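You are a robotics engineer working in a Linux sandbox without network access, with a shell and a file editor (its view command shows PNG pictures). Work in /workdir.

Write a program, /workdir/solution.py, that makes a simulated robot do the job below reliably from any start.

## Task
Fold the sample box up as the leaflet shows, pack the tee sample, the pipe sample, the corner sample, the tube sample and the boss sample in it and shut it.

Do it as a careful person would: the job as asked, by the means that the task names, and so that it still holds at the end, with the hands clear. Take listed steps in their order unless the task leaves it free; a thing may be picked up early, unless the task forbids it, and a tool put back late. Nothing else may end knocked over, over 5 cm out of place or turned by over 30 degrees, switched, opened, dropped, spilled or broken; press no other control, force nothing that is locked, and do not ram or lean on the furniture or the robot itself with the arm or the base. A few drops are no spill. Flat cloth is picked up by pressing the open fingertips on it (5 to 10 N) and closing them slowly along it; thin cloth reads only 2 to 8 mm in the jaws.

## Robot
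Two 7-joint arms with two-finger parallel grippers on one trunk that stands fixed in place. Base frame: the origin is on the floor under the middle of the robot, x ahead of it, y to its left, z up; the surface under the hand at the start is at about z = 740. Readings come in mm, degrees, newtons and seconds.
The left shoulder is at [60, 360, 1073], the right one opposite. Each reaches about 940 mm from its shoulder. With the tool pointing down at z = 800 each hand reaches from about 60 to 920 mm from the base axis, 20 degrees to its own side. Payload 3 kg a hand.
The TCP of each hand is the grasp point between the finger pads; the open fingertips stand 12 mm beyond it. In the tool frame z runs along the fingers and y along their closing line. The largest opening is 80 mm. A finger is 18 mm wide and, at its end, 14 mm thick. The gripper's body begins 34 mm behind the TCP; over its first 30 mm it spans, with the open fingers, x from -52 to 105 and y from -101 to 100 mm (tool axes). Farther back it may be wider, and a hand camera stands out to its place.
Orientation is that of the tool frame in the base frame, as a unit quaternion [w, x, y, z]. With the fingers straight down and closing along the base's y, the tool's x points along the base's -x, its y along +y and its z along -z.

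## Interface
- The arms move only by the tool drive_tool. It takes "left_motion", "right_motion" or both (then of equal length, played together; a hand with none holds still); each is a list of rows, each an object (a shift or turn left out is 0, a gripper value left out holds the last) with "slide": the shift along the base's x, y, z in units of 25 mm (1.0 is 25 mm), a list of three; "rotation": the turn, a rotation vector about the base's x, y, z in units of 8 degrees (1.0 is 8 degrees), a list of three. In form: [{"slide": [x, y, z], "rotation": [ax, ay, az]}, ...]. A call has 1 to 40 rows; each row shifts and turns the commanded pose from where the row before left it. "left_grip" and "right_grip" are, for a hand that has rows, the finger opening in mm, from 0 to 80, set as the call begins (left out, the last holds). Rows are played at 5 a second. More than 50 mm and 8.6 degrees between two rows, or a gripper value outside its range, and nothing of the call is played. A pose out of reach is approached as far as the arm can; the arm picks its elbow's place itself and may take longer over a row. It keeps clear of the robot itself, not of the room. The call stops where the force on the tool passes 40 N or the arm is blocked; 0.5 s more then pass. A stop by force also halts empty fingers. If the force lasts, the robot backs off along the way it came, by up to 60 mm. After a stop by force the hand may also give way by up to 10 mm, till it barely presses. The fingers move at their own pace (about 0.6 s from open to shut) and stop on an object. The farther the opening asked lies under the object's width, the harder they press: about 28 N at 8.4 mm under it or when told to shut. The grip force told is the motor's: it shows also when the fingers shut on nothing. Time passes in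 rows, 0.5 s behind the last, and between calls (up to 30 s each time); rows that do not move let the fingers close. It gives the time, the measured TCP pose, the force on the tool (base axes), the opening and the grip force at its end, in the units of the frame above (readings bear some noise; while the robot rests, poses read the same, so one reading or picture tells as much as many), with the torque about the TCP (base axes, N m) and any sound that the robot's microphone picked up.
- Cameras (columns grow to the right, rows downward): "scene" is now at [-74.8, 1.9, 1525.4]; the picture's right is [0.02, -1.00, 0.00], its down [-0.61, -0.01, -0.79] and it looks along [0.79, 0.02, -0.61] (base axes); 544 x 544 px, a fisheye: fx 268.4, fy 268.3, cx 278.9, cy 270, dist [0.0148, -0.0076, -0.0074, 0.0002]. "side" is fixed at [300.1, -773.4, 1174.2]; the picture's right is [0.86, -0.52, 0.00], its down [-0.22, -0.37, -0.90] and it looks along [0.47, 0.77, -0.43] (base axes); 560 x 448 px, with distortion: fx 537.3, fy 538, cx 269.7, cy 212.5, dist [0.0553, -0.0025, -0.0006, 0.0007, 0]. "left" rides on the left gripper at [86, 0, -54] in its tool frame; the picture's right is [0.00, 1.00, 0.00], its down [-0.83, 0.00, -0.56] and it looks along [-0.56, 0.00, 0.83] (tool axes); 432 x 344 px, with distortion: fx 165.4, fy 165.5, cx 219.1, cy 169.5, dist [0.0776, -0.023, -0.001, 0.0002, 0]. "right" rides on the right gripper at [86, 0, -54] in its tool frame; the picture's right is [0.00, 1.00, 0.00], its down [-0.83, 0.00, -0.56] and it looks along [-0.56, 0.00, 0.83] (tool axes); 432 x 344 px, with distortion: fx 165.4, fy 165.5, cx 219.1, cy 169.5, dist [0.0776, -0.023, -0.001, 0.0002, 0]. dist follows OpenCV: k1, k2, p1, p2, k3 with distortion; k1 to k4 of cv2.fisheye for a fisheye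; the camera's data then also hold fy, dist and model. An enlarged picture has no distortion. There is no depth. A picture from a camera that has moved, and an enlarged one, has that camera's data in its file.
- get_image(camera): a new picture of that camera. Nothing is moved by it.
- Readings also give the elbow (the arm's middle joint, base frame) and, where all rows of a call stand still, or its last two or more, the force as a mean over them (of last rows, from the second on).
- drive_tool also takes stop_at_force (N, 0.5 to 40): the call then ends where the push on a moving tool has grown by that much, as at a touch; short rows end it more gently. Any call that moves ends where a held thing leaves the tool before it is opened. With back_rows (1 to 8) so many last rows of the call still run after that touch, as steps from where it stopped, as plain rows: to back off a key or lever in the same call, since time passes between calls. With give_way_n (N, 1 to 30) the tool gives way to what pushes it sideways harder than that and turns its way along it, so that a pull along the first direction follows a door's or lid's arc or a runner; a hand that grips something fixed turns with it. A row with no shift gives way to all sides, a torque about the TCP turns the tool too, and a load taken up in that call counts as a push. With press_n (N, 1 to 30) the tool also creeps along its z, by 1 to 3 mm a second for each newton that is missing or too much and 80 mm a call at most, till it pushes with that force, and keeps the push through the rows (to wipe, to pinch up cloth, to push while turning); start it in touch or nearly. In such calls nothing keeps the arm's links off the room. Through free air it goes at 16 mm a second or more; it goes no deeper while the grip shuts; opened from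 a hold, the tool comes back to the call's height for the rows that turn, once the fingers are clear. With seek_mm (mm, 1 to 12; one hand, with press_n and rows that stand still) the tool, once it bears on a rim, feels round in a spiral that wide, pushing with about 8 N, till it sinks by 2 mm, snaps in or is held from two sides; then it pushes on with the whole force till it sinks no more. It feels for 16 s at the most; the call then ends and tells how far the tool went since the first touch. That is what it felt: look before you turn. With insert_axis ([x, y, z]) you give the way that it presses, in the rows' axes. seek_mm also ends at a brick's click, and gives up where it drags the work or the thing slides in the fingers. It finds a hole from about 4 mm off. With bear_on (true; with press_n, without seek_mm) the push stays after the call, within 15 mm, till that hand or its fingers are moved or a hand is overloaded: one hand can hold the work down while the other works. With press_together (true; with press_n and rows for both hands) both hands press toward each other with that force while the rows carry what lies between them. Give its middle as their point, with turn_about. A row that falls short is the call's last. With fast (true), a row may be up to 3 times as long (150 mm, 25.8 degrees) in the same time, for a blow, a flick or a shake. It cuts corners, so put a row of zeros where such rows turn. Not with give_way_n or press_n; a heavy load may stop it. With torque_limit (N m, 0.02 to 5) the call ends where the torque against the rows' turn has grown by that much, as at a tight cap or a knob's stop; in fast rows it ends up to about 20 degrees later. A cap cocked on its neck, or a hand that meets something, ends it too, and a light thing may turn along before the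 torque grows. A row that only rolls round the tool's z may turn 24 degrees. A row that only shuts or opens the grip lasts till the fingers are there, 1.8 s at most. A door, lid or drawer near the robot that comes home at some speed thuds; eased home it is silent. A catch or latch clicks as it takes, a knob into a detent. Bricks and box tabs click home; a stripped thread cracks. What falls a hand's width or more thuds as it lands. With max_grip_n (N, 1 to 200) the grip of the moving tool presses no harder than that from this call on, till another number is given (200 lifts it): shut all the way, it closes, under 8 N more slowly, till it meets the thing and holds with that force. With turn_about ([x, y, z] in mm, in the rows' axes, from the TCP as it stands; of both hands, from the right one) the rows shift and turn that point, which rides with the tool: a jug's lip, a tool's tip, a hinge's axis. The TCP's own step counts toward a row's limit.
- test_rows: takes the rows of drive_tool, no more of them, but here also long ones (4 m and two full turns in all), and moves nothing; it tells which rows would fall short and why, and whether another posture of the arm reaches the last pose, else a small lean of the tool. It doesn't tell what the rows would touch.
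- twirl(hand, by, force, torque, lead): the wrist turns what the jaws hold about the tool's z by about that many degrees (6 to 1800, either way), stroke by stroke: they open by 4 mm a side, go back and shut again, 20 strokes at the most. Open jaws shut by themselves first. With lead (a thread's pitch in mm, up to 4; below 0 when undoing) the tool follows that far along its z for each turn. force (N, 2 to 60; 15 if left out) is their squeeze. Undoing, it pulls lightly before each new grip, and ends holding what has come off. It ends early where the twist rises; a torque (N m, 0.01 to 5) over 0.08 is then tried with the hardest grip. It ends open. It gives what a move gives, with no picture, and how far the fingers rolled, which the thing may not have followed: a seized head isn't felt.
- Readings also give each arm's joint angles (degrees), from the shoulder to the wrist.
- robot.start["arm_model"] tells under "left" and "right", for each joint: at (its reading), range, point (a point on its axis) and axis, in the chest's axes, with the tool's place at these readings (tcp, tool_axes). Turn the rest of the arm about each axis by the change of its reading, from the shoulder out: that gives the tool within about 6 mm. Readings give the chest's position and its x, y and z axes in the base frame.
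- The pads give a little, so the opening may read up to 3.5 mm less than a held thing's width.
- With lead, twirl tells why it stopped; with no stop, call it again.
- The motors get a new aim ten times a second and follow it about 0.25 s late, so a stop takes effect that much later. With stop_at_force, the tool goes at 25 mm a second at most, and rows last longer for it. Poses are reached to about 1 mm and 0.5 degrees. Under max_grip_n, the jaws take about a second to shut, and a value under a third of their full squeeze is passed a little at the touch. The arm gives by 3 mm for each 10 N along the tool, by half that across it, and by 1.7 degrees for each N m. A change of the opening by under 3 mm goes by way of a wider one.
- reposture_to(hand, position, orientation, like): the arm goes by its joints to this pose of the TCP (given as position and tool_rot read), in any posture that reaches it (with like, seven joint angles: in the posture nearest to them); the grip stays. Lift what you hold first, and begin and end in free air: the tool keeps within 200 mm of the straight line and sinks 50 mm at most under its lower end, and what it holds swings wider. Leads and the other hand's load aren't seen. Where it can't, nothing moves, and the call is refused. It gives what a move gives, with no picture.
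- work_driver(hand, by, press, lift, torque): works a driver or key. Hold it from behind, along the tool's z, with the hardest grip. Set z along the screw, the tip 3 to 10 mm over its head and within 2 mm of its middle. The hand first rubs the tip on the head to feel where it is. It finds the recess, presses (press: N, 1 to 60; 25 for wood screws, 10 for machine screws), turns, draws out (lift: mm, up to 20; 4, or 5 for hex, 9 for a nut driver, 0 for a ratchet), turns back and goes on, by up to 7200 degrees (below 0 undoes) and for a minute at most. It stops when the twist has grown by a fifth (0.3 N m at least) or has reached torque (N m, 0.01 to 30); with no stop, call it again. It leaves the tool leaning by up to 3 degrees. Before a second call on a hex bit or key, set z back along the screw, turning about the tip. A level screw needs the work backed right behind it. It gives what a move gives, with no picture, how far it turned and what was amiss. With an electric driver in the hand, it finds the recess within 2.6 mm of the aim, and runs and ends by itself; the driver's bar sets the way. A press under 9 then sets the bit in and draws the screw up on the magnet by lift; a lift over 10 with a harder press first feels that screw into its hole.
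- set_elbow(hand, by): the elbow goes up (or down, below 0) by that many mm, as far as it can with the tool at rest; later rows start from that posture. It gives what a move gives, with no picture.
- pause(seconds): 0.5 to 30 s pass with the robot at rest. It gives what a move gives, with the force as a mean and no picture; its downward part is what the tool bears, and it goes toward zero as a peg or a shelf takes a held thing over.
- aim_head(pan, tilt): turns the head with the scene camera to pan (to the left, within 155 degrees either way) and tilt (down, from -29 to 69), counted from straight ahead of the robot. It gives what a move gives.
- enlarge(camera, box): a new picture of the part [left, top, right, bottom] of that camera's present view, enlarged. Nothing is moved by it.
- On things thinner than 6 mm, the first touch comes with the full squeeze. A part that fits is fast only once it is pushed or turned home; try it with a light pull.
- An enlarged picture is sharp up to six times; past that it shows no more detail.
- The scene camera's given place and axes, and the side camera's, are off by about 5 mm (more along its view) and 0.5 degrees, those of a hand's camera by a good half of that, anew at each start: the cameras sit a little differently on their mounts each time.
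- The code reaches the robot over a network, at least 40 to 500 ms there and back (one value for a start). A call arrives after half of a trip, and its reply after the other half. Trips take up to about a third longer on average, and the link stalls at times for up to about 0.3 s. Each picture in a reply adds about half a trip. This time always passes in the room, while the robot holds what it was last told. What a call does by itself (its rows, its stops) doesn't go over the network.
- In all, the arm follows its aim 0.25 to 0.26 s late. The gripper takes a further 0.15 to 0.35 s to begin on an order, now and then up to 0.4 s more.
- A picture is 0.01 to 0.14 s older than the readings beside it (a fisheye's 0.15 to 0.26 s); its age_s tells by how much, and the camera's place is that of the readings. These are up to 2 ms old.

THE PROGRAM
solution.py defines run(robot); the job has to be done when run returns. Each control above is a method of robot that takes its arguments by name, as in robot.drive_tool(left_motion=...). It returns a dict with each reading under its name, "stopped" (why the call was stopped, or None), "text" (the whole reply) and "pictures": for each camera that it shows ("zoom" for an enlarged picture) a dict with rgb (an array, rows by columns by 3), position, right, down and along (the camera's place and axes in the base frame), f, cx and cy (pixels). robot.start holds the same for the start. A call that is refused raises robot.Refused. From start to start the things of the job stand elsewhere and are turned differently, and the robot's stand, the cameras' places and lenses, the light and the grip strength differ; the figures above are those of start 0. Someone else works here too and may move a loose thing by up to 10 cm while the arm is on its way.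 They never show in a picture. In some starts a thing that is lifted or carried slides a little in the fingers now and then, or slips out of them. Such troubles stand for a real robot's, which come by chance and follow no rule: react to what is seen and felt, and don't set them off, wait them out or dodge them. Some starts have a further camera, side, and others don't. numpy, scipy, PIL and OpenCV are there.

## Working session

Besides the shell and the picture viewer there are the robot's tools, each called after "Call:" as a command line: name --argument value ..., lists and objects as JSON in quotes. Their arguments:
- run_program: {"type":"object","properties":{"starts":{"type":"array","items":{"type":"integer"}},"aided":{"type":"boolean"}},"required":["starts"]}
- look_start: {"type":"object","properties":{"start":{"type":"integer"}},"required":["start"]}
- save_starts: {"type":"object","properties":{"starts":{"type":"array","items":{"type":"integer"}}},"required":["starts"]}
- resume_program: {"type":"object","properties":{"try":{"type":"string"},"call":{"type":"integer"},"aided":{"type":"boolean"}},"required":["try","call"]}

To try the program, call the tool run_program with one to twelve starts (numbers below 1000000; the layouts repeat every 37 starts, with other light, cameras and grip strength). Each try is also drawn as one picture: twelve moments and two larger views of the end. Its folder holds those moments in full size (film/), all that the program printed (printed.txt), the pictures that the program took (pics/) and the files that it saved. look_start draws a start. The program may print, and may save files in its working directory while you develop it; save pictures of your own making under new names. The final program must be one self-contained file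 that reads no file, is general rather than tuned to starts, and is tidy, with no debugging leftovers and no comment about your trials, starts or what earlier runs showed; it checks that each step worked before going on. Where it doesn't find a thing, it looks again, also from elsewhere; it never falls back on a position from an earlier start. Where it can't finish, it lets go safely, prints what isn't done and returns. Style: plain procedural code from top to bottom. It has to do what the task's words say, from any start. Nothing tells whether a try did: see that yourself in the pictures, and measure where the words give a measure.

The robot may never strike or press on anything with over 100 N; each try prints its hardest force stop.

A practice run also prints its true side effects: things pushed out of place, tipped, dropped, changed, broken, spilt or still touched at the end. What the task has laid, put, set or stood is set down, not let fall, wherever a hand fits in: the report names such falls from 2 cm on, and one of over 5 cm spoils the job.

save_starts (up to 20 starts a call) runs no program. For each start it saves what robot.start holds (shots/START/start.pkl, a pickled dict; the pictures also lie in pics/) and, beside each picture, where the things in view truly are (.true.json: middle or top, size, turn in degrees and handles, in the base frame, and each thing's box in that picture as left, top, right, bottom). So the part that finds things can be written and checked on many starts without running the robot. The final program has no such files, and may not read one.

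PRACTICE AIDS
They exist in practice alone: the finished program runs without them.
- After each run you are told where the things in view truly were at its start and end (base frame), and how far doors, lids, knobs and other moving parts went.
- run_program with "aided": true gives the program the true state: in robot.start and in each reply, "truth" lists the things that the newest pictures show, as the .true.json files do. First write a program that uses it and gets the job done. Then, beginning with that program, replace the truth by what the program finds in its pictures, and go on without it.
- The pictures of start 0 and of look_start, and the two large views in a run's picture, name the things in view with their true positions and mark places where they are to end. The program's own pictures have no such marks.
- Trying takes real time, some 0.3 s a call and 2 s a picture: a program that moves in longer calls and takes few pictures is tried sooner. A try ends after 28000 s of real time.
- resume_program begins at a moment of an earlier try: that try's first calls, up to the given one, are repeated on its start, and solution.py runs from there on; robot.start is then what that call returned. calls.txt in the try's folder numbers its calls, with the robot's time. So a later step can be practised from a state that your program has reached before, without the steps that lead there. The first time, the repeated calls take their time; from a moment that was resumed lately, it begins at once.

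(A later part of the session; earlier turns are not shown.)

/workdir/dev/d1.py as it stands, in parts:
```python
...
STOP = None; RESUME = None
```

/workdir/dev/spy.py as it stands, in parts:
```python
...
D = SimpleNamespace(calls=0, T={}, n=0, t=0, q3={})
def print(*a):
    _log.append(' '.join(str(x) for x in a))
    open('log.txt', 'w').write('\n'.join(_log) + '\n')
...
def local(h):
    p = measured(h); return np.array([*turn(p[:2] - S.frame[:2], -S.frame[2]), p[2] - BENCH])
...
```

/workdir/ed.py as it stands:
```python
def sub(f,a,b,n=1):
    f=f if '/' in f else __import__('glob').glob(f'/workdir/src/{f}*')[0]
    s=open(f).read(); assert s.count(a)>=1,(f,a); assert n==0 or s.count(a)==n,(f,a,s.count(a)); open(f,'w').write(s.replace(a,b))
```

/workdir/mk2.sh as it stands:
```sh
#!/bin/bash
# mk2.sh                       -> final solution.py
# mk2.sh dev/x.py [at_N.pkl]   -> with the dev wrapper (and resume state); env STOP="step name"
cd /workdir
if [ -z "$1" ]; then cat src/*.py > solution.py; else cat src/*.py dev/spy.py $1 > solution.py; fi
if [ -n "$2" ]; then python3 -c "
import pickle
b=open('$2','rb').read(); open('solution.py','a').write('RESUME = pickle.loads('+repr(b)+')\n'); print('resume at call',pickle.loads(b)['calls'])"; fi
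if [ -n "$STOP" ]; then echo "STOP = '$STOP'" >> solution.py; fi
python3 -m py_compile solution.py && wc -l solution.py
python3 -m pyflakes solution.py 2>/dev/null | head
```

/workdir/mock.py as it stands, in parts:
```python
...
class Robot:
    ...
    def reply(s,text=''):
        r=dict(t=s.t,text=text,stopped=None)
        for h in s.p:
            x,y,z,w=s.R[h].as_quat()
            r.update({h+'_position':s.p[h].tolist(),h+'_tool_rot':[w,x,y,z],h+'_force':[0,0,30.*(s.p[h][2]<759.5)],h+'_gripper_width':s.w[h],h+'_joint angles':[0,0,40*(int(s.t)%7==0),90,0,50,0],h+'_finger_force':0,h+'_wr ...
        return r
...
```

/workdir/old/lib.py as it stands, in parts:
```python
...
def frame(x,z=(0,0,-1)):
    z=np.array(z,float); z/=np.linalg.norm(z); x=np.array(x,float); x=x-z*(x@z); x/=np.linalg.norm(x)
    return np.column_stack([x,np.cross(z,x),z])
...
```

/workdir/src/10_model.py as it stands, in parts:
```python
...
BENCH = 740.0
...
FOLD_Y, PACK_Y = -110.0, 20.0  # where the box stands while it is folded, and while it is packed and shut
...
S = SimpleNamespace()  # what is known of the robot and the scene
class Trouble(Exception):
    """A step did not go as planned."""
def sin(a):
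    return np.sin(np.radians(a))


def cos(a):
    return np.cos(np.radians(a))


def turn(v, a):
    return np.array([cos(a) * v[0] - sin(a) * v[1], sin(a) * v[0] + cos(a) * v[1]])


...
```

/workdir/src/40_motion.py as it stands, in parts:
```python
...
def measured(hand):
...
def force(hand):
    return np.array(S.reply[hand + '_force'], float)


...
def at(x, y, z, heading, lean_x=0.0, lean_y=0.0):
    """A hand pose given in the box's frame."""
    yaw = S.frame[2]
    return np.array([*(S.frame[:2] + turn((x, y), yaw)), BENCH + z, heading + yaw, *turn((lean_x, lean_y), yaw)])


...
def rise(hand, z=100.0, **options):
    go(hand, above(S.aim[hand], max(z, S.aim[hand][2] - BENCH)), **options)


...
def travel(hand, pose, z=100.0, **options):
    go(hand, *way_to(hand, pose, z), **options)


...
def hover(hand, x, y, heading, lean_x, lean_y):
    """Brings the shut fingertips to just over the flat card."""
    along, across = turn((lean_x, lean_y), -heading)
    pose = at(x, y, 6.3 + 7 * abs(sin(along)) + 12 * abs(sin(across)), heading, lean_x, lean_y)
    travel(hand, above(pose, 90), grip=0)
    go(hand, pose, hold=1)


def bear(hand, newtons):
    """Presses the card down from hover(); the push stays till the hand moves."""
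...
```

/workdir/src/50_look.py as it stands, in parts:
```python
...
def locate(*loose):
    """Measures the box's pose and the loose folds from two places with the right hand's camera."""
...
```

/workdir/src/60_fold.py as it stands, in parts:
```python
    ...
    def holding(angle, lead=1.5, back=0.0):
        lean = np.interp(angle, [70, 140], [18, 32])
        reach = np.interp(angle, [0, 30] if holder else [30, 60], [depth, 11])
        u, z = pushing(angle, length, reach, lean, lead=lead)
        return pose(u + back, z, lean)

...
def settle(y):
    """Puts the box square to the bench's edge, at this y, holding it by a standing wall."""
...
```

Call:
run_program --starts '[25,31,21,5]' --aided true

```text
start 25: the program ran to its end; ended at 280 s after 123 calls; force stops 0; side effects: none; picture: runs/064_start25/film.png
truly, at the start (base frame, mm): sample box middle [675.0, -276.0, 741.0], turned -152.0 degrees; tee sample middle [648.0, 286.0, 755.0], turned 78.0 degrees; sample box inside top [675.0, -278.0, 743.0], turned -152.0 degrees; pipe sample middle [800.0, 213.0, 755.0], turned 17.0 degrees; corner sample middle [872.0, 30.0, 755.0], turned 156.0 degrees; tube sample middle [599.0, -2.0, 755.0], turned 128.0 degrees; boss sample middle [726.0, 242.0, 754.0], turned 88.0 degrees; sample box right front ear middle [521.0, -235.0, 741.0], turned to -0.0 degrees (shut 90.0, open 0.0); sample box front wall middle [625.0, -181.0, 741.0], turned to -0.0 degrees (shut 90.0, open 0.0); sample box wall top middle [611.0, -156.0, 741.0], turned to -0.0 degrees (shut 90.0, open 0.0); sample box inner wall middle [598.0, -130.0, 741.0], turned to -0.0 degrees (shut 90.0, open 0.0); sample box right side middle [571.0, -331.0,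 741.0], turned to 0.0 degrees (shut 90.0, open 0.0); sample box left front ear middle [728.0, -127.0, 741.0], turned to -0.0 degrees (shut 90.0, open 0.0); sample box left side middle [778.0, -222.0, 741.0], turned to 0.0 degrees (shut 90.0, open 0.0); sample box right back ear middle [621.0, -425.0, 741.0], turned to 0.0 degrees (shut 90.0, open 0.0); sample box back wall middle [724.0, -371.0, 741.0], turned to -0.0 degrees (shut 90.0, open 0.0)
truly, at the end (base frame, mm): sample box middle [599.0, -199.0, 741.0], turned -150.0 degrees; tee sample middle [648.0, 286.0, 755.0], turned 78.0 degrees; sample box inside top [600.0, -200.0, 743.0], turned -150.0 degrees; pipe sample middle [800.0, 213.0, 755.0], turned 17.0 degrees; corner sample middle [802.0, 336.0, 755.0], turned 177.0 degrees; tube sample middle [732.0, 271.0, 755.0], turned 90.0 degrees; boss sample middle [552.0, 274.0, 754.0], turned 89.0 degrees; sample box left side middle [700.0, -140.0, 742.0], turned to 0.1 degrees (shut 90.0, open 0.0); sample box back wall middle [653.0, -292.0, 742.0], turned to 0.0 degrees (shut 90.0, open 0.0); sample box right side middle [517.0, -246.0, 767.0], turned to 83.4 degrees (shut 90.0, open 0.0); sample box left back ear middle [754.0, -233.0, 742.0], turned to 0.1 degrees (shut 90.0, open 0.0); sample box right back ear middle [570.0, -339.0, 767.0], turned to -1.1 degrees (shut 90.0, open 0.0); sample box front wall middle [545.0, -106.0, 742.0], turned to 0.0 degrees (shut 90.0, open 0.0); sample box left front ear middle [646.0, -47.0, 742.0], turned to 0.0 degrees (shut 90.0, open 0.0); sample box wall top middle [531.0, -81.0, 742.0], turned to -0.0 degrees (shut 90.0, open 0.0); sample box right front ear middle [463.0, -153.0, 767.0], turned to -1.2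 degrees (shut 90.0, open 0.0)
truly, parts that move: sample box right front ear turns from 90 (shut) to 0 (open) degrees: -0 at the start, -13.5 to -0 on the way, -1.2 at the end; sample box front wall turns from 90 (shut) to 0 (open) degrees: -0 at the start, -0 to -0 on the way, 0 at the end; sample box wall top turns from 90 (shut) to 0 (open) degrees: -0 at the start, -0 to -0 on the way, -0 at the end; sample box inner wall turns from 90 (shut) to 0 (open) degrees: -0 at the start, -0 to -0 on the way, -0 at the end; sample box right side turns from 90 (shut) to 0 (open) degrees: 0 at the start, 0 to 141.1 on the way, 83.4 at the end; sample box left front ear turns from 90 (shut) to 0 (open) degrees: -0 at the start, -0 to -0 on the way, 0 at the end; sample box left side turns from 90 (shut) to 0 (open) degrees: 0 at the start, 0 to 0.1 on the way, 0.1 at the end; sample box right back ear turns from 90 (shut) to 0 (open) degrees: 0 at the start, -13.5 to 0.2 on the way, -1.1 at the end

start 31: the program ran to its end; ended at 236 s after 124 calls; force stops 0; side effects: none; picture: runs/064_start31/film.png
truly, at the start (base frame, mm): sample box middle [551.0, -154.0, 741.0], turned -173.0 degrees; tee sample middle [531.0, 254.0, 755.0], turned -161.0 degrees; sample box inside top [551.0, -156.0, 743.0], turned -173.0 degrees; pipe sample middle [486.0, 131.0, 755.0], turned -175.0 degrees; corner sample middle [684.0, 352.0, 755.0], turned -11.0 degrees; tube sample middle [766.0, 140.0, 755.0], turned 100.0 degrees; boss sample middle [660.0, 138.0, 754.0], turned 119.0 degrees; sample box left back ear middle [680.0, -246.0, 741.0], turned to 0.0 degrees (shut 90.0, open 0.0); sample box left side middle [667.0, -140.0, 741.0], turned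 to 0.0 degrees (shut 90.0, open 0.0); sample box back wall middle [564.0, -261.0, 741.0], turned to -0.0 degrees (shut 90.0, open 0.0); sample box inner wall middle [530.0, 9.0, 741.0], turned to -0.0 degrees (shut 90.0, open 0.0); sample box left lid wing middle [683.0, -352.0, 741.0], turned to 0.0 degrees (shut 90.0, open 0.0); sample box lid middle [576.0, -362.0, 741.0], turned to 0.0 degrees (shut 90.0, open 0.0); sample box left front ear middle [654.0, -33.0, 741.0], turned to -0.0 degrees (shut 90.0, open 0.0); sample box wall top middle [534.0, -19.0, 741.0], turned to -0.0 degrees (shut 90.0, open 0.0); sample box front wall middle [537.0, -48.0, 741.0], turned to -0.0 degrees (shut 90.0, open 0.0)
truly, at the end (base frame, mm): sample box middle [518.0, -152.0, 742.0], turned -172.0 degrees; tee sample middle [740.0, 68.0, 755.0], turned -90.0 degrees; sample box inside top [518.0, -153.0, 743.0], turned -172.0 degrees; pipe sample middle [631.0, 274.0, 755.0], turned -162.0 degrees; corner sample middle [684.0, 352.0, 755.0], turned -11.0 degrees; tube sample middle [766.0, 140.0, 755.0], turned 100.0 degrees; boss sample middle [722.0, 206.0, 754.0], turned -180.0 degrees; sample box right side middle [424.0, -165.0, 767.0], turned to 83.2 degrees (shut 90.0, open 0.0); sample box back wall middle [533.0, -258.0, 742.0], turned to -0.0 degrees (shut 90.0, open 0.0); sample box right back ear middle [439.0, -271.0, 767.0], turned to -1.0 degrees (shut 90.0, open 0.0); sample box left side middle [634.0, -135.0, 742.0], turned to 0.1 degrees (shut 90.0, open 0.0); sample box front wall middle [503.0, -45.0, 742.0], turned to 0.2 degrees (shut 90.0, open 0.0); sample box right front ear middle [409.0, -59.0, 767.0], turned to -1.0 degrees (shut 90.0, open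 0.0); sample box left back ear middle [649.0, -241.0, 742.0], turned to 0.2 degrees (shut 90.0, open 0.0); sample box wall top middle [499.0, -17.0, 742.0], turned to 0.0 degrees (shut 90.0, open 0.0); sample box left front ear middle [618.0, -29.0, 742.0], turned to -0.0 degrees (shut 90.0, open 0.0)
truly, parts that move: sample box left back ear turns from 90 (shut) to 0 (open) degrees: 0 at the start, 0 to 0.2 on the way, 0.2 at the end; sample box left side turns from 90 (shut) to 0 (open) degrees: 0 at the start, 0 to 0.1 on the way, 0.1 at the end; sample box back wall turns from 90 (shut) to 0 (open) degrees: -0 at the start, -0 to 0.2 on the way, -0 at the end; sample box inner wall turns from 90 (shut) to 0 (open) degrees: -0 at the start, -0 to -0 on the way, 0 at the end; sample box left lid wing turns from 90 (shut) to 0 (open) degrees: 0 at the start, 0 to 0 on the way, 0 at the end; sample box lid turns from 90 (shut) to 0 (open) degrees: 0 at the start, 0 to 0 on the way, 0 at the end; sample box left front ear turns from 90 (shut) to 0 (open) degrees: -0 at the start, -0 to -0 on the way, -0 at the end; sample box wall top turns from 90 (shut) to 0 (open) degrees: -0 at the start, -0 to -0 on the way, 0 at the end

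start 21: the program ran to its end; ended at 320 s after 149 calls; force stops 1, the hardest at 40 N; side effects: none; picture: runs/064_start21/film.png
truly, at the start (base frame, mm): sample box middle [646.0, -227.0, 741.0], turned 168.0 degrees; tee sample middle [794.0, 65.0, 755.0], turned 122.0 degrees; sample box inside top [646.0, -229.0, 743.0], turned 168.0 degrees; pipe sample middle [499.0, 87.0, 755.0], turned -149.0 degrees; corner sample middle [716.0, 203.0, 755.0], turned 94.0 degrees; tube sample middle [694.0, 47.0, 755.0], turned -105.0 degrees; boss sample middle [469.0, 158.0, 754.0], turned -179.0 degrees; sample box right back ear middle [509.0, -307.0, 741.0], turned to 0.0 degrees (shut 90.0, open 0.0); sample box right side middle [531.0, -203.0, 741.0], turned to 0.0 degrees (shut 90.0, open 0.0); sample box back wall middle [624.0, -332.0, 741.0], turned to -0.0 degrees (shut 90.0, open 0.0); sample box right lid wing middle [498.0, -413.0, 741.0], turned to 0.0 degrees (shut 90.0, open 0.0); sample box right front ear middle [554.0, -98.0, 741.0], turned to -0.0 degrees (shut 90.0, open 0.0); sample box lid middle [603.0, -432.0, 741.0], turned to 0.0 degrees (shut 90.0, open 0.0); sample box inner wall middle [680.0, -66.0, 741.0], turned to -0.0 degrees (shut 90.0, open 0.0); sample box front wall middle [668.0, -122.0, 741.0], turned to -0.0 degrees (shut 90.0, open 0.0); sample box left back ear middle [738.0, -356.0, 741.0], turned to 0.0 degrees (shut 90.0, open 0.0)
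truly, at the end (base frame, mm): sample box middle [516.0, -196.0, 741.0], turned 172.0 degrees; tee sample middle [739.0, 128.0, 755.0], turned 146.0 degrees; sample box inside top [516.0, -197.0, 743.0], turned 172.0 degrees; pipe sample middle [553.0, 272.0, 755.0], turned -179.0 degrees; corner sample middle [716.0, 203.0, 755.0], turned 94.0 degrees; tube sample middle [655.0, 272.0, 755.0], turned -90.0 degrees; boss sample middle [475.0, 273.0, 754.0], turned -179.0 degrees; sample box right side middle [423.0, -183.0, 767.0], turned to 84.2 degrees (shut 90.0, open 0.0); sample box right back ear middle [406.0, -289.0, 767.0], turned to -5.9 degrees (shut 90.0, open 0.0); sample box back wall middle [502.0, -302.0, 741.0], turned to 0.0 degrees (shut 90.0, open 0.0); sample box right front ear middle [434.0, -76.0, 767.0], turned to -6.0 degrees (shut 90.0, open 0.0); sample box front wall middle [530.0, -89.0, 742.0], turned to 0.2 degrees (shut 90.0, open 0.0); sample box left side middle [632.0, -211.0, 742.0], turned to 0.2 degrees (shut 90.0, open 0.0); sample box wall top middle [534.0, -61.0, 742.0], turned to 0.0 degrees (shut 90.0, open 0.0); sample box left back ear middle [618.0, -317.0, 742.0], turned to 0.3 degrees (shut 90.0, open 0.0); sample box inner wall middle [538.0, -33.0, 742.0], turned to -0.0 degrees (shut 90.0, open 0.0)
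truly, parts that move: sample box right back ear turns from 90 (shut) to 0 (open) degrees: 0 at the start, -17.7 to 0.2 on the way, -5.9 at the end; sample box right side turns from 90 (shut) to 0 (open) degrees: 0 at the start, 0 to 142.6 on the way, 84.2 at the end; sample box back wall turns from 90 (shut) to 0 (open) degrees: -0 at the start, -0 to 0.1 on the way, 0 at the end; sample box right lid wing turns from 90 (shut) to 0 (open) degrees: 0 at the start, 0 to 0.1 on the way, 0.1 at the end; sample box right front ear turns from 90 (shut) to 0 (open) degrees: -0 at the start, -17.7 to -0 on the way, -6 at the end; sample box lid turns from 90 (shut) to 0 (open) degrees: 0 at the start, 0 to 0 on the way, 0 at the end; sample box inner wall turns from 90 (shut) to 0 (open) degrees: -0 at the start, -0 to -0 on the way, -0 at the end; sample box front wall turns from 90 (shut) to 0 (open) degrees: -0 at the start, -0 to 0.2 on the way, 0.2 at the end

start 5: the program ran to its end; ended at 242 s after 131 calls; force stops 0; side effects: none; picture: runs/064_start5/film.png
truly, at the start (base frame, mm): sample box middle [588.0, -163.0, 741.0], turned 149.0 degrees; tee sample middle [467.0, 293.0, 755.0], turned 113.0 degrees; sample box inside top [588.0, -164.0, 743.0], turned 149.0 degrees; pipe sample middle [635.0, 157.0, 755.0], turned -98.0 degrees; corner sample middle [689.0, 85.0, 755.0], turned -143.0 degrees; tube sample middle [441.0, 49.0, 755.0], turned -23.0 degrees; boss sample middle [493.0, 128.0, 754.0], turned -62.0 degrees; sample box back wall middle [533.0, -255.0, 741.0], turned to -0.0 degrees (shut 90.0, open 0.0); sample box left back ear middle [634.0, -314.0, 741.0], turned to 0.0 degrees (shut 90.0, open 0.0);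 sample box left side middle [689.0, -223.0, 741.0], turned to 0.0 degrees (shut 90.0, open 0.0); sample box right back ear middle [433.0, -194.0, 741.0], turned to 0.0 degrees (shut 90.0, open 0.0); sample box lid middle [481.0, -342.0, 741.0], turned to 0.0 degrees (shut 90.0, open 0.0); sample box right side middle [488.0, -102.0, 741.0], turned to 0.0 degrees (shut 90.0, open 0.0); sample box left lid wing middle [570.0, -400.0, 741.0], turned to 0.0 degrees (shut 90.0, open 0.0); sample box front wall middle [644.0, -71.0, 741.0], turned to -0.0 degrees (shut 90.0, open 0.0); sample box right lid wing middle [388.0, -290.0, 741.0], turned to 0.0 degrees (shut 90.0, open 0.0)
truly, at the end (base frame, mm): sample box middle [494.0, -160.0, 741.0], turned 152.0 degrees; tee sample middle [467.0, 293.0, 755.0], turned 113.0 degrees; sample box inside top [493.0, -161.0, 743.0], turned 152.0 degrees; pipe sample middle [738.0, 66.0, 755.0], turned -8.0 degrees; corner sample middle [745.0, 155.0, 755.0], turned -90.0 degrees; tube sample middle [557.0, 272.0, 755.0], turned 90.0 degrees; boss sample middle [721.0, 234.0, 754.0], turned 0.0 degrees; sample box right side middle [411.0, -115.0, 767.0], turned to 84.4 degrees (shut 90.0, open 0.0); sample box right back ear middle [357.0, -207.0, 766.0], turned to -8.4 degrees (shut 90.0, open 0.0); sample box back wall middle [443.0, -254.0, 742.0], turned to 0.0 degrees (shut 90.0, open 0.0); sample box right front ear middle [458.0, -19.0, 766.0], turned to -8.4 degrees (shut 90.0, open 0.0); sample box front wall middle [545.0, -66.0, 742.0], turned to 0.0 degrees (shut 90.0, open 0.0); sample box left side middle [597.0, -216.0, 742.0], turned to 0.2 degrees (shut 90.0, open 0.0); sample box wall top middle [559.0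, -40.0, 742.0], turned to 0.0 degrees (shut 90.0, open 0.0); sample box left back ear middle [546.0, -309.0, 742.0], turned to 0.2 degrees (shut 90.0, open 0.0); sample box inner wall middle [572.0, -15.0, 742.0], turned to 0.0 degrees (shut 90.0, open 0.0)
truly, parts that move: sample box back wall turns from 90 (shut) to 0 (open) degrees: -0 at the start, -0 to 0.1 on the way, 0 at the end; sample box left back ear turns from 90 (shut) to 0 (open) degrees: 0 at the start, 0 to 0.2 on the way, 0.2 at the end; sample box left side turns from 90 (shut) to 0 (open) degrees: 0 at the start, 0 to 0.2 on the way, 0.2 at the end; sample box right back ear turns from 90 (shut) to 0 (open) degrees: 0 at the start, -21.3 to 0.2 on the way, -8.4 at the end; sample box lid turns from 90 (shut) to 0 (open) degrees: 0 at the start, 0 to 0 on the way, -0 at the end; sample box right side turns from 90 (shut) to 0 (open) degrees: 0 at the start, 0 to 143.9 on the way, 84.4 at the end; sample box left lid wing turns from 90 (shut) to 0 (open) degrees: 0 at the start, 0 to 0 on the way, 0 at the end; sample box front wall turns from 90 (shut) to 0 (open) degrees: -0 at the start, -0 to -0 on the way, 0 at the end
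```

```bash
cd /workdir; sed -n '/## making/,/## folding the first/p' runs/064_start25/log.txt | grep -v scan | cut -c1-170; for s in 25 31 21 5; do echo == $s; sed -n '/## folding the first/,$p' runs/064_start$s/log.txt | grep -v '^  1[0-2]' | cut -c1-190 | sed 's/  */ /g'; done
```

```text
## making room call 13 t=29
   [15] reposture_to right [ -37.  -25.    7.  153.    4.   52. -123.]
   [23] inspect corner is corner err [-2.6 -0.2] -0 tilt 0
   [39] inspect boss is boss err [-2.4  0.2] 1 tilt 0
   [55] inspect tube is tube err [-1.7  1.3] -0 tilt 0
## folding the first side up call 68 t=146
== 25
## folding the first side up call 68 t=146
 [72] box [ 675. -277. 28.] err [ 0.3 -0.9 -0.3] 0.89 ns=0/0 fs=0/0
 [81] box [ 604. -204. 30.] err [ 0.1 -1. 0.2] 0.82 
 [90] box [ 598. -201. 30.] err [ 0.9 -1. 0.3] 0.84 
 before l[-101.5 4.3 41.9] F[-3. -0. -0.] T[0. 0. 0.] r[ 41. -25.3 4.9] F[-5. -0. 23.] T[-0.1 -0.1 -0. ] [ -18. 51. 34. 101. -25. 50. -174.]
 130 l[-72.9 3.8 32.6] F[-1. -1. 4.] T[0.1 0. 0. ] r[ 41.2 -25.4 4.9] F[-3. -1. 23.] T[-0. -0.1 -0. ]
 135 l[-70.5 3.8 30.4] F[-1. -0. 4.] T[ 0.1 -0. 0. ] r[ 41.2 -25.4 4.9] F[-3. -1. 24.] T[-0. -0.2 0. ]
 140 l[-68.1 3.7 28.3] F[-4. -4. 1.] T[-0. 0. 0.] r[ 41.3 -25.3 4.9] F[-3. -2. 23.] T[-0.1 -0.2 0. ]
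 145 l[-66.5 3.8 26.9] F[-6. -6. 2.] T[0. 0. 0.] r[ 41.5 -25.3 4.9] F[-1. 0. 24.] T[-0. -0.1 -0.1]
 150 l[-64.3 4. 25.2] F[-9. -3. 3.] T[0. 0.1 0.1] r[ 42.1 -25.3 4.9] F[ 0. 0. 22.] T[-0.1 -0.2 -0. ]
 dwelt l[-63.3 3.9 24.9] F[-8. -2. 2.] T[0. 0. 0.1] r[ 42.5 -25.4 4.9] F[ 1. 1. 21.] T[-0. -0.2 -0. ]
 [116] reposture_to left [ 18. 18. 4. 122. -2. 40. -66.]
 [120] box [ 600. -200. 30.] err [ 0.8 -0.9 0.1] 0.85 ns=83/83 fs=0/0
## folding the second side up call 120 t=275
Not done: dev stop, and the steps after it.
t=279
== 31
## folding the first side up call 69 t=125
 [73] box [ 550. -154. 7.] err [-0.9 0.3 -0. ] 0.88 ns=0/0 fs=0/0
 [82] box [ 520. -152. 8.] err [-0.4 1. 0.3] 0.84 
 [91] box [ 515. -152. 9.] err [-0.1 1. -0.4] 0.82 
 [94] drive_tool left [-38. -52. 103. 138. 75. 41. 20.]
 before l[-102.1 4.4 41.1] F[-4. -1. -0.] T[-0. 0. 0.] r[ 40. -24.4 4.5] F[-5. -2. 24.] T[-0.1 -0.1 -0. ] [ -16. 40. 32. 123. -15. 31. -164.]
 130 l[-74.2 4.5 33. ] F[-1. 0. 5.] T[ 0. -0.1 -0. ] r[ 40.2 -24.3 4.5] F[-4. -1. 24.] T[-0.1 -0.1 -0. ]
 135 l[-70.6 4.6 30. ] F[-1. -0. 4.] T[ 0. -0. -0.] r[ 40.2 -24.3 4.5] F[-3. -1. 24.] T[-0.1 -0.2 0. ]
 140 l[-67.8 4.5 27.5] F[-5. 1. 1.] T[0. 0. 0.1] r[ 40.3 -24.4 4.5] F[-4. -1. 25.] T[-0.1 -0.1 0. ]
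 145 l[-64.5 4.2 26.1] F[-8. 1. 2.] T[0. 0. 0.1] r[ 41.4 -24.6 4.4] F[-1. -1. 22.] T[-0.1 -0.2 -0.1]
 150 l[-61.1 3.9 25.3] F[-12. -1. 3.] T[0. 0. 0.1] r[ 42.5 -24.6 4.5] F[ 1. 0. 22.] T[-0.1 -0.2 0. ]
 dwelt l[-60.6 4.3 25.1] F[-9. -1. 3.] T[0. 0. 0.1] r[ 42.8 -24.6 4.5] F[ 3. 0. 22.] T[-0.1 -0.2 -0. ]
 [117] reposture_to left [ 18. 15. 0. 126. 0. 39. -71.]
 [121] box [ 517. -151. 8.] err [-0.7 0.9 0.1] 0.80 ns=83/83 fs=0/0
## folding the second side up call 121 t=233
Not done: dev stop, and the steps after it.
t=236
== 21
## folding the first side up call 94 t=195
 [98] box [ 647. -227. -12.] err [ 0.9 -0.1 0.1] 0.89 ns=0/0 fs=0/0
 [107] box [ 527. -197. -7.] err [ 0.8 0.5 -0.3] 0.82 
 [110] stopped in row 3 (right hand): the force on the tool passed its limit at 40 N (the readings are from after the stop); the commanded pose is now the measured one
 [116] box [ 514. -196. -7.] err [0.4 0. 0.2] 0.84 
 before l[-101.4 4.7 40.3] F[-3. 0. 0.] T[-0. 0. 0.] r[ 39.8 -24.4 4.6] F[-3. 1. 22.] T[-0.2 -0.1 -0. ] [ 12. 31. 2. 128. 30. 27. -187.]
 130 l[-74.4 4.3 31.2] F[-2. -1. 2.] T[ 0.1 -0. 0. ] r[ 40.1 -24.4 4.6] F[-3. -1. 23.] T[-0.2 -0.1 0. ]
 135 l[-72.1 4.4 29.1] F[-2. -1. 3.] T[ 0. -0. -0.] r[ 40.2 -24.4 4.6] F[-2. -0. 22.] T[-0.2 -0.2 0. ]
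 140 l[-69.1 4.6 26.9] F[-7. 2. 0.] T[0. 0. 0.1] r[ 40.5 -24.2 4.7] F[-1. 0. 22.] T[-0.1 -0.2 0. ]
 145 l[-65. 4.5 26.2] F[-8. 2. 4.] T[ 0. -0. 0.1] r[ 41.3 -24.6 4.8] F[ 1. -0. 21.] T[-0.2 -0.1 0. ]
 150 l[-63.1 4.5 24.7] F[-11. 3. 3.] T[0.1 0. 0.1] r[ 41.6 -24.7 4.8] F[ 2. -2. 21.] T[-0.2 -0.1 0. ]
 dwelt l[-62. 4.6 24.1] F[-8. 3. 3.] T[0. 0. 0.1] r[ 42. -24.7 4.5] F[ 2. -1. 20.] T[-0.2 -0.2 0. ]
 [142] reposture_to left [ 19. 18. 4. 122. -2. 40. -66.]
 [146] box [ 517. -196. -8.] err [0.8 0.1 0.4] 0.72 ns=84/84 fs=0/0
## folding the second side up call 146 t=315
Not done: dev stop, and the steps after it.
t=319
== 5
## folding the first side up call 85 t=154
 [89] box [ 590. -163. -31.] err [ 1.6 0.2 -0.1] 0.94 ns=0/0 fs=0/0
 [98] box [ 493. -159. -27.] err [ 1.7 -0.3 -0.5] 0.80 
 before l[-101.6 4.8 40.3] F[-4. 1. 0.] T[ 0. 0. -0.] r[ 39.2 -24.4 4.6] F[-4. 0. 25.] T[-0.2 -0. -0.1] [ -5. 30. 21. 138. 18. 13. -157.]
 130 l[-74. 4.6 30.9] F[-2. -0. 3.] T[-0. -0. 0.] r[ 39.5 -24.4 4.6] F[-3. 0. 23.] T[-0.2 -0. -0. ]
 135 l[-71.2 4.6 28.8] F[-1. 1. 3.] T[ 0. -0. 0.] r[ 39.5 -24.4 4.5] F[-4. -0. 25.] T[-0.2 -0.1 -0. ]
 140 l[-68.8 5.1 26.8] F[-6. 4. 1.] T[0.1 0. 0.1] r[ 40.1 -24. 4.5] F[-3. -2. 26.] T[-0.2 -0.1 0. ]
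 145 l[-65.9 5.3 25.2] F[-9. 6. 2.] T[0. 0. 0.1] r[ 41. -24.2 4.7] F[ 0. -2. 23.] T[-0.2 -0.1 -0. ]
 150 l[-62.7 5.4 23.1] F[-10. 9. 3.] T[0. 0. 0.2] r[ 42.3 -24.3 4.5] F[ 2. -3. 22.] T[-0.2 -0.1 -0. ]
 dwelt l[-61.6 5.2 23.1] F[-8. 7. 2.] T[0.1 0. 0.2] r[ 42.6 -24.2 4.5] F[ 2. -3. 22.] T[-0.2 -0.1 0. ]
 [124] reposture_to left [ 17. 16. 2. 125. -0. 39. -71.]
 [128] box [ 495. -160. -28.] err [ 1. -0.2 -0.5] 0.73 ns=84/84 fs=0/0
## folding the second side up call 128 t=239
Not done: dev stop, and the steps after it.
t=242
```

```bash
cd /workdir; python3 - <<'E'
from ed import sub
sub('60',"""    go(hand, *[holding(angle) for angle in [*range(95, last, 5), last]], mm=14, hold=dwell)
""","""    angles = [*range(95, min(last, 130), 5), *range(130, last, 2), last]
    go(hand, *[holding(angle) for angle in angles], mm=14, hold=dwell)
""")
sub('60',"""        go('right', S.aim['right'], hold=5, press_n=12, may_stop=True)
        start = S.aim['right']
""","""        bear('right', 12)
        start = measured('right')
""")
E
sed -n '/^def drag_to_edge/,/^def carry/p' src/60*
cat dev/d1.py > dev/d7.py; cat >> dev/d7.py <<'E'
TRACE = set()
_go = go
def both():
    return ' '.join(f'{h[0]}{local(h).round(1)} F{force(h).round()}' for h in ('left', 'right'))
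def go(hand, *path, **kw):
    try: _go(hand, *path, **kw)
    finally:
        if D.split: print(f'  {D.calls} {hand[0]} aim{(path[-1][:3] - [*S.frame[:2], BENCH]).round(1)}', both())
D.split = False
_lift = lift_edge
def lift_edge(*a):
    D.split = True
    try: _lift(*a)
    finally: D.split = False
E
ls runs/063_start32/at_* runs/063_start6/at_*| xargs -n1 basename | tr '\n' ' '; grep '##' runs/063_start32/log.txt | tail -5;  grep '##' runs/063_start6/log.txt | tail -5
```

```text
def drag_to_edge():
    """Draws the flat blank toward the robot till its near side hangs over the bench's edge."""
    for _ in range(6):
        yaw = wrap(S.box[2], 0, 180)
        dx = S.edge + 111 * cos(yaw) - 14 * abs(sin(yaw)) - S.box[0]
        if dx > -7:
            return
        dy = np.clip(-200 - S.box[1], 0, -dx)
        hover('right', 0, -10, 180 - S.box[2], 0, 0)
        bear('right', 12)
        start = measured('right')
        go('right', start + [1.08 * dx, 1.08 * dy, 0, 0, 0, 0], mm=4, press_n=12, may_stop=True)
        S.box = S.box + [*(S.aim['right'] - start)[:2] * 0.9, 0]
        rise('right', 60)
        locate()
    raise Trouble('the blank does not slide')


def carry_box(hand, grasp, goal, lift):
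at_0001.pkl at_0013.pkl at_0017.pkl at_0046.pkl at_0081.pkl at_0111.pkl at_0140.pkl at_0192.pkl at_0319.pkl at_0362.pkl at_0388.pkl at_0408.pkl at_0001.pkl at_0014.pkl at_0085.pkl at_0123.pkl at_0161.pkl at_0191.pkl at_0220.pkl at_0268.pkl at_0415.pkl at_0478.pkl at_0504.pkl at_0523.pkl ## packing the samples call 192 t=423
## creasing the flap call 319 t=666
## creasing the far wing call 362 t=767
## creasing the near wing call 388 t=835
## shutting the lid call 408 t=891
## packing the samples call 268 t=655
## creasing the flap call 415 t=980
## creasing the far wing call 478 t=1142
## creasing the near wing call 504 t=1217
## shutting the lid call 523 t=1277
```

```bash
cd /workdir; python3 - <<'E'
from ed import sub
sub('60',"        start = measured('right')\n","        start = S.aim['right']\n")
E
STOP='creasing the far wing' ./mk2.sh dev/d7.py runs/063_start32/at_0319.pkl
```

```text
resume at call 319
1313 solution.py
```

Call:
resume_program --try "063_start32" --call 319 --aided true

```text
start 32: the program ran to its end; ended at 858 s after 102 calls; force stops 6, the hardest at 50 N; side effects: none; picture: runs/065_start32/film.png
truly, at the start (base frame, mm): sample box middle [544.0, -64.0, 741.0], turned -162.0 degrees; tee sample middle [604.0, 287.0, 755.0], turned 51.0 degrees; sample box inside top [544.0, -66.0, 743.0], turned -162.0 degrees; pipe sample middle [519.0, 273.0, 755.0], turned -40.0 degrees; corner sample middle [717.0, 174.0, 755.0], turned -58.0 degrees; tube sample middle [704.0, 262.0, 755.0], turned 3.0 degrees; boss sample middle [795.0, 296.0, 754.0], turned 162.0 degrees; sample box back wall middle [578.0, -166.0, 741.0], turned to -0.0 degrees (shut 90.0, open 0.0); sample box right side middle [433.0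, -101.0, 741.0], turned to 0.0 degrees (shut 90.0, open 0.0); sample box right back ear middle [467.0, -202.0, 741.0], turned to 0.0 degrees (shut 90.0, open 0.0); sample box left side middle [655.0, -27.0, 741.0], turned to 0.0 degrees (shut 90.0, open 0.0); sample box left back ear middle [689.0, -129.0, 741.0], turned to 0.0 degrees (shut 90.0, open 0.0); sample box front wall middle [510.0, 38.0, 741.0], turned to -0.0 degrees (shut 90.0, open 0.0); sample box lid middle [610.0, -263.0, 741.0], turned to 0.0 degrees (shut 90.0, open 0.0); sample box wall top middle [501.0, 65.0, 741.0], turned to -0.0 degrees (shut 90.0, open 0.0); sample box right front ear middle [399.0, 1.0, 741.0], turned to -0.0 degrees (shut 90.0, open 0.0)
truly, at the end (base frame, mm): sample box middle [516.0, -62.0, 741.0], turned 178.0 degrees; tee sample middle [451.0, 96.0, 755.0], turned 89.0 degrees; sample box inside top [516.0, -64.0, 743.0], turned 178.0 degrees; pipe sample middle [535.0, -3.0, 764.0], turned 37.0 degrees; corner sample middle [717.0, 174.0, 755.0], turned -58.0 degrees; tube sample middle [704.0, 262.0, 755.0], turned 3.0 degrees; boss sample middle [492.0, 98.0, 754.0], turned -178.0 degrees; sample box right back ear middle [440.0, -138.0, 775.0], turned to 89.9 degrees (shut 90.0, open 0.0); sample box left back ear middle [580.0, -143.0, 771.0], turned to 89.3 degrees (shut 90.0, open 0.0); sample box left side middle [611.0, -65.0, 767.0], turned to 81.3 degrees (shut 90.0, open 0.0); sample box right side middle [415.0, -59.0, 765.0], turned to 69.2 degrees (shut 90.0, open 0.0); sample box right front ear middle [445.0, 17.0, 776.0], turned to 91.7 degrees (shut 90.0, open 0.0); sample box left front ear middle [585.0, 14.0, 771.0], turned to 90.4 degrees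 (shut 90.0, open 0.0); sample box inner wall middle [520.0, 64.0, 785.0], turned to -0.2 degrees (shut 90.0, open 0.0); sample box back wall middle [513.0, -170.0, 742.0], turned to 0.0 degrees (shut 90.0, open 0.0); sample box front wall middle [519.0, 44.0, 748.0], turned to 13.6 degrees (shut 90.0, open 0.0)
truly, parts that move: sample box back wall turns from 90 (shut) to 0 (open) degrees: -0 at the start, -0.5 to 9 on the way, 0 at the end; sample box right side turns from 90 (shut) to 0 (open) degrees: 0 at the start, 0 to 136.1 on the way, 69.2 at the end; sample box right back ear turns from 90 (shut) to 0 (open) degrees: 0 at the start, -3.8 to 154.9 on the way, 89.9 at the end; sample box left side turns from 90 (shut) to 0 (open) degrees: 0 at the start, 0 to 144 on the way, 81.3 at the end; sample box left back ear turns from 90 (shut) to 0 (open) degrees: 0 at the start, -21.6 to 153.7 on the way, 89.3 at the end; sample box front wall turns from 90 (shut) to 0 (open) degrees: -0 at the start, -0.6 to 91.1 on the way, 13.6 at the end; sample box lid turns from 90 (shut) to 0 (open) degrees: 0 at the start, 0 to 1.5 on the way, -0 at the end; sample box wall top turns from 90 (shut) to 0 (open) degrees: -0 at the start, -0.1 to 157.9 on the way, 84.4 at the end
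```

```bash
cd /workdir; cat dev/d1.py > dev/d7.py; cat >> dev/d7.py <<'E'
TRACE = set()
def trial(aside, heading, zc, slow):
    crease, way, length = np.array([0, -285.6]), 270, 42.9
    out, across = turn((1, 0), way), turn((0, 1), way)
    low = 7 * abs(sin(aside))
    def pose(u, z): return at(*(crease + (u + 12.5) * out), z + low, heading, *(aside * across))
    def st(): 
        l = local('right'); f = turn(force('right'), -S.frame[2])
        return f'u{-l[1] - 285.6 - 12.5 - length:.1f} z{l[2] - low:.1f} F{f @ out:.0f},{force("right")[2]:.0f} H{force("left")[2]:.0f}' + (' STOP' + S.reply['stopped'][:16] if S.reply['stopped'] else '')
    log = [f'a{aside} z{zc} s{slow}:']
    try:
        go('left', at(0, -172, 7.5, 90, 0, 5), mm=3, hold=1)
        go('right', pose(length + 7, 25), pose(length + 4, 3.5), grip=0, hold=1, mm=15)
        for _ in range(3):
            go('right', pose(length + 4, 3.5), hold=8, press_n=4, may_stop=True)
            if not S.reply['stopped']: break
            log.append('LANDSTOP')
        z = measured('right')[2] - BENCH - low
        S.aim['right'] = pose(length + 4, z)
        bear('left', 29)
        go('right', pose(length - 4, z), mm=1, hold=1, press_n=4)
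        log.append(st())
        S.aim['right'] = pose(length - 4, zc)
        bite = 4 + np.clip((10 - turn(force('right'), -S.frame[2]) @ out) / 2.2, 0, 4)
        log.append(f'b{bite:.1f}')
        arc = [pose(length * cos(a) + 1.5 * sin(a) - bite, length * sin(a) - 1) for a in ((3, 6, 9, 12) if slow else (6, 12))]
        go('right', pose(length - bite, zc), pose(length - bite, zc), *arc, mm=10, hold=1)
        log.append(st())
    except Trouble as e:
        log.append('TROUBLE ' + st())
    go('right', S.aim['right'] + [0, -10, 1, 0, 0, 0], mm=2, may_stop=True)
    go('right', pose(length + 8, 25), hold=1, may_stop=True)
    print('  ', *log)
def crease_flap():
    settle(PACK_Y)
    travel('right', at(0, -345, 110, 180))
    hover('left', 0, -172, 90, 0, 5)
    for rep in range(3):
        for v in ((0, 180, -2, 0), (14, 180, -2, 0), (0, 180, -2, 1), (-10, 180, -2, 0)):
            trial(*v)
        rise('left'); rise('right'); locate('flap')
        travel('right', at(0, -345, 110, 180)); hover('left', 0, -172, 90, 0, 5)
_until2 = until
def until(done, act, what, tries=4):
    if what == 'folding the second side up':
        settle(FOLD_Y); crease_flap(); raise Trouble('dev stop')
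    _until2(done, act, what, tries)
E
./mk2.sh dev/d7.py; python3 mock.py 3
```

```text
1344 solution.py
mock time 14
   [280] heard: click, click
Not done: dev stop, and the steps after it.
t=234
```

Call:
run_program --starts '[32,12,23]' --aided true

```text
start 32: the program ran to its end; ended at 556 s after 261 calls; force stops 1, the hardest at 40 N; side effects: none; picture: runs/066_start32/film.png
truly, at the start (base frame, mm): sample box middle [544.0, -64.0, 741.0], turned -162.0 degrees; tee sample middle [604.0, 287.0, 755.0], turned 51.0 degrees; sample box inside top [544.0, -66.0, 743.0], turned -162.0 degrees; pipe sample middle [519.0, 273.0, 755.0], turned -40.0 degrees; corner sample middle [717.0, 174.0, 755.0], turned -58.0 degrees; tube sample middle [704.0, 262.0, 755.0], turned 3.0 degrees; boss sample middle [795.0, 296.0, 754.0], turned 162.0 degrees; sample box back wall middle [578.0, -166.0, 741.0], turned to -0.0 degrees (shut 90.0, open 0.0); sample box right side middle [433.0, -101.0, 741.0], turned to 0.0 degrees (shut 90.0, open 0.0); sample box right back ear middle [467.0, -202.0, 741.0], turned to 0.0 degrees (shut 90.0, open 0.0); sample box left side middle [655.0, -27.0, 741.0], turned to 0.0 degrees (shut 90.0, open 0.0); sample box left back ear middle [689.0, -129.0, 741.0], turned to 0.0 degrees (shut 90.0, open 0.0); sample box front wall middle [510.0, 38.0, 741.0], turned to -0.0 degrees (shut 90.0, open 0.0); sample box lid middle [610.0, -263.0, 741.0], turned to 0.0 degrees (shut 90.0, open 0.0); sample box wall top middle [501.0, 65.0, 741.0], turned to -0.0 degrees (shut 90.0, open 0.0); sample box right front ear middle [399.0, 1.0, 741.0], turned to -0.0 degrees (shut 90.0, open 0.0)
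truly, at the end (base frame, mm): sample box middle [509.0, 16.0, 742.0], turned 179.0 degrees; tee sample middle [604.0, 287.0, 755.0], turned 51.0 degrees; sample box inside top [509.0, 14.0, 743.0], turned 179.0 degrees; pipe sample middle [519.0, 273.0, 755.0], turned -40.0 degrees; corner sample middle [717.0, 174.0, 755.0], turned -58.0 degrees; tube sample middle [704.0, 262.0, 755.0], turned 3.0 degrees; boss sample middle [795.0, 296.0, 754.0], turned 162.0 degrees; sample box lid middle [507.0, -194.0, 741.0], turned to 0.0 degrees (shut 90.0, open 0.0); sample box back wall middle [508.0, -92.0, 742.0], turned to -0.1 degrees (shut 90.0, open 0.0); sample box lid flap middle [506.0, -291.0, 742.0], turned to 0.0 degrees (shut 90.0, open 0.0); sample box right back ear middle [411.0, -90.0, 767.0], turned to -5.7 degrees (shut 90.0, open 0.0); sample box left lid wing middle [614.0, -198.0, 742.0], turned to 0.3 degrees (shut 90.0, open 0.0); sample box right lid wing middle [400.0, -196.0, 742.0], turned to 0.3 degrees (shut 90.0, open 0.0); sample box left back ear middle [625.0, -92.0, 742.0], turned to 0.2 degrees (shut 90.0, open 0.0); sample box right side middle [415.0, 17.0, 767.0], turned to 83.8 degrees (shut 90.0, open 0.0); sample box left side middle [626.0, 15.0, 742.0], turned to 0.2 degrees (shut 90.0, open 0.0)
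truly, parts that move: sample box back wall turns from 90 (shut) to 0 (open) degrees: -0 at the start, -0.1 to 0.2 on the way, -0.1 at the end; sample box right side turns from 90 (shut) to 0 (open) degrees: 0 at the start, 0 to 142.7 on the way, 83.8 at the end; sample box right back ear turns from 90 (shut) to 0 (open) degrees: 0 at the start, -18.1 to 0.2 on the way, -5.7 at the end; sample box left side turns from 90 (shut) to 0 (open) degrees: 0 at the start, 0 to 0.2 on the way, 0.2 at the end; sample box left back ear turns from 90 (shut) to 0 (open) degrees: 0 at the start, 0 to 0.3 on the way, 0.2 at the end; sample box front wall turns from 90 (shut) to 0 (open) degrees: -0 at the start, -0 to 0.2 on the way, 0 at the end; sample box lid turns from 90 (shut) to 0 (open) degrees: 0 at the start, 0 to 0.1 on the way, 0 at the end; sample box wall top turns from 90 (shut) to 0 (open) degrees: -0 at the start, -0 to -0 on the way, -0 at the end

start 12: the program ran to its end; ended at 785 s after 311 calls; force stops 2, the hardest at 40 N; side effects: none; picture: runs/066_start12/film.png
truly, at the start (base frame, mm): sample box middle [548.0, -118.0, 741.0], turned -177.0 degrees; tee sample middle [617.0, 182.0, 755.0], turned -72.0 degrees; sample box inside top [548.0, -119.0, 743.0], turned -177.0 degrees; pipe sample middle [503.0, 157.0, 755.0], turned 164.0 degrees; corner sample middle [608.0, 102.0, 755.0], turned 145.0 degrees; tube sample middle [712.0, 199.0, 755.0], turned 164.0 degrees; boss sample middle [488.0, 276.0, 754.0], turned -97.0 degrees; sample box front wall middle [542.0, -11.0, 741.0], turned to -0.0 degrees (shut 90.0, open 0.0); sample box back wall middle [554.0, -225.0, 741.0], turned to -0.0 degrees (shut 90.0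, open 0.0); sample box right side middle [431.0, -125.0, 741.0], turned to 0.0 degrees (shut 90.0, open 0.0); sample box left side middle [665.0, -111.0, 741.0], turned to 0.0 degrees (shut 90.0, open 0.0); sample box wall top middle [540.0, 18.0, 741.0], turned to -0.0 degrees (shut 90.0, open 0.0); sample box right front ear middle [425.0, -17.0, 741.0], turned to -0.0 degrees (shut 90.0, open 0.0); sample box left front ear middle [659.0, -4.0, 741.0], turned to -0.0 degrees (shut 90.0, open 0.0); sample box inner wall middle [538.0, 47.0, 741.0], turned to -0.0 degrees (shut 90.0, open 0.0); sample box right back ear middle [438.0, -231.0, 741.0], turned to 0.0 degrees (shut 90.0, open 0.0)
truly, at the end (base frame, mm): sample box middle [507.0, 28.0, 742.0], turned 179.0 degrees; tee sample middle [569.0, 273.0, 755.0], turned -90.0 degrees; sample box inside top [507.0, 26.0, 743.0], turned 179.0 degrees; pipe sample middle [653.0, 277.0, 755.0], turned 152.0 degrees; corner sample middle [753.0, 92.0, 755.0], turned 90.0 degrees; tube sample middle [712.0, 199.0, 755.0], turned 164.0 degrees; boss sample middle [488.0, 276.0, 754.0], turned -97.0 degrees; sample box lid middle [504.0, -181.0, 741.0], turned to 0.1 degrees (shut 90.0, open 0.0); sample box back wall middle [505.0, -79.0, 742.0], turned to -0.1 degrees (shut 90.0, open 0.0); sample box lid flap middle [503.0, -279.0, 742.0], turned to 0.4 degrees (shut 90.0, open 0.0); sample box right back ear middle [408.0, -77.0, 767.0], turned to -8.0 degrees (shut 90.0, open 0.0); sample box right lid wing middle [397.0, -183.0, 742.0], turned to 0.3 degrees (shut 90.0, open 0.0); sample box left lid wing middle [611.0, -186.0, 742.0], turned to 0.3 degrees (shut 90.0, open 0.0); sample box left back ear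 middle [622.0, -80.0, 742.0], turned to 0.2 degrees (shut 90.0, open 0.0); sample box right side middle [413.0, 29.0, 767.0], turned to 84.6 degrees (shut 90.0, open 0.0); sample box left side middle [624.0, 27.0, 742.0], turned to 0.2 degrees (shut 90.0, open 0.0)
truly, parts that move: sample box front wall turns from 90 (shut) to 0 (open) degrees: -0 at the start, -0 to 0.3 on the way, 0 at the end; sample box back wall turns from 90 (shut) to 0 (open) degrees: -0 at the start, -0.1 to 0.2 on the way, -0.1 at the end; sample box right side turns from 90 (shut) to 0 (open) degrees: 0 at the start, 0 to 143.7 on the way, 84.6 at the end; sample box left side turns from 90 (shut) to 0 (open) degrees: 0 at the start, 0 to 0.2 on the way, 0.2 at the end; sample box wall top turns from 90 (shut) to 0 (open) degrees: -0 at the start, -0 to -0 on the way, -0 at the end; sample box right front ear turns from 90 (shut) to 0 (open) degrees: -0 at the start, -20.8 to -0 on the way, -8 at the end; sample box left front ear turns from 90 (shut) to 0 (open) degrees: -0 at the start, -0 to 0.2 on the way, 0.2 at the end; sample box inner wall turns from 90 (shut) to 0 (open) degrees: -0 at the start, -0 to -0 on the way, -0 at the end

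start 23: the program ran to its end; ended at 709 s after 323 calls; force stops 2, the hardest at 40 N; side effects: none; picture: runs/066_start23/film.png
truly, at the start (base frame, mm): sample box middle [644.0, -185.0, 741.0], turned -166.0 degrees; tee sample middle [628.0, 46.0, 755.0], turned -54.0 degrees; sample box inside top [644.0, -187.0, 743.0], turned -166.0 degrees; pipe sample middle [621.0, 174.0, 755.0], turned 135.0 degrees; corner sample middle [715.0, 83.0, 755.0], turned -90.0 degrees; tube sample middle [483.0, 176.0, 755.0], turned -57.0 degrees; boss sample middle [518.0, 51.0, 754.0], turned 2.0 degrees; sample box back wall middle [669.0, -289.0, 741.0], turned to -0.0 degrees (shut 90.0, open 0.0); sample box right back ear middle [556.0, -316.0, 741.0], turned to 0.0 degrees (shut 90.0, open 0.0); sample box right side middle [530.0, -213.0, 741.0], turned to 0.0 degrees (shut 90.0, open 0.0); sample box left back ear middle [783.0, -261.0, 741.0], turned to 0.0 degrees (shut 90.0, open 0.0); sample box left side middle [758.0, -157.0, 741.0], turned to 0.0 degrees (shut 90.0, open 0.0); sample box lid middle [694.0, -388.0, 741.0], turned to 0.0 degrees (shut 90.0, open 0.0); sample box front wall middle [618.0, -81.0, 741.0], turned to -0.0 degrees (shut 90.0, open 0.0); sample box right lid wing middle [591.0, -417.0, 741.0], turned to 0.0 degrees (shut 90.0, open 0.0); leaflet middle [928.0, -224.0, 873.0], turned -74.0 degrees
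truly, at the end (base frame, mm): sample box middle [507.0, 22.0, 742.0], turned 180.0 degrees; tee sample middle [553.0, 274.0, 755.0], turned -90.0 degrees; sample box inside top [507.0, 20.0, 743.0], turned 180.0 degrees; pipe sample middle [720.0, 230.0, 755.0], turned 99.0 degrees; corner sample middle [728.0, 158.0, 755.0], turned -90.0 degrees; tube sample middle [643.0, 271.0, 755.0], turned -90.0 degrees; boss sample middle [481.0, 273.0, 754.0], turned 0.0 degrees; sample box lid middle [506.0, -187.0, 741.0], turned to 0.0 degrees (shut 90.0, open 0.0); sample box back wall middle [507.0, -85.0, 742.0], turned to -0.1 degrees (shut 90.0, open 0.0); sample box lid flap middle [506.0, -285.0, 742.0], turned to 0.0 degrees (shut 90.0, open 0.0); sample box right back ear middle [411.0, -85.0, 767.0], turned to -1.0 degrees (shut 90.0, open 0.0); sample box right lid wing middle [400.0, -191.0, 742.0], turned to 0.3 degrees (shut 90.0, open 0.0); sample box left lid wing middle [613.0, -191.0, 742.0], turned to 0.3 degrees (shut 90.0, open 0.0); sample box left back ear middle [624.0, -85.0, 742.0], turned to 0.1 degrees (shut 90.0, open 0.0); sample box right side middle [412.0, 22.0, 767.0], turned to 82.0 degrees (shut 90.0, open 0.0); sample box left side middle [624.0, 22.0, 742.0], turned to 0.2 degrees (shut 90.0, open 0.0)
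truly, parts that move: sample box back wall turns from 90 (shut) to 0 (open) degrees: -0 at the start, -0.1 to 0.1 on the way, -0.1 at the end; sample box right back ear turns from 90 (shut) to 0 (open) degrees: 0 at the start, -12.2 to 0.2 on the way, -1 at the end; sample box right side turns from 90 (shut) to 0 (open) degrees: 0 at the start, 0 to 140.5 on the way, 82 at the end; sample box left back ear turns from 90 (shut) to 0 (open) degrees: 0 at the start, 0 to 0.2 on the way, 0.1 at the end; sample box left side turns from 90 (shut) to 0 (open) degrees: 0 at the start, 0 to 0.2 on the way, 0.2 at the end; sample box lid turns from 90 (shut) to 0 (open) degrees: 0 at the start, 0 to 0.1 on the way, 0 at the end; sample box front wall turns from 90 (shut) to 0 (open) degrees: -0 at the start, -0 to 0.1 on the way, 0 at the end; sample box right lid wing turns from 90 (shut) to 0 (open) degrees: 0 at the start, 0 to 0.3 on the way, 0.3 at the end
```

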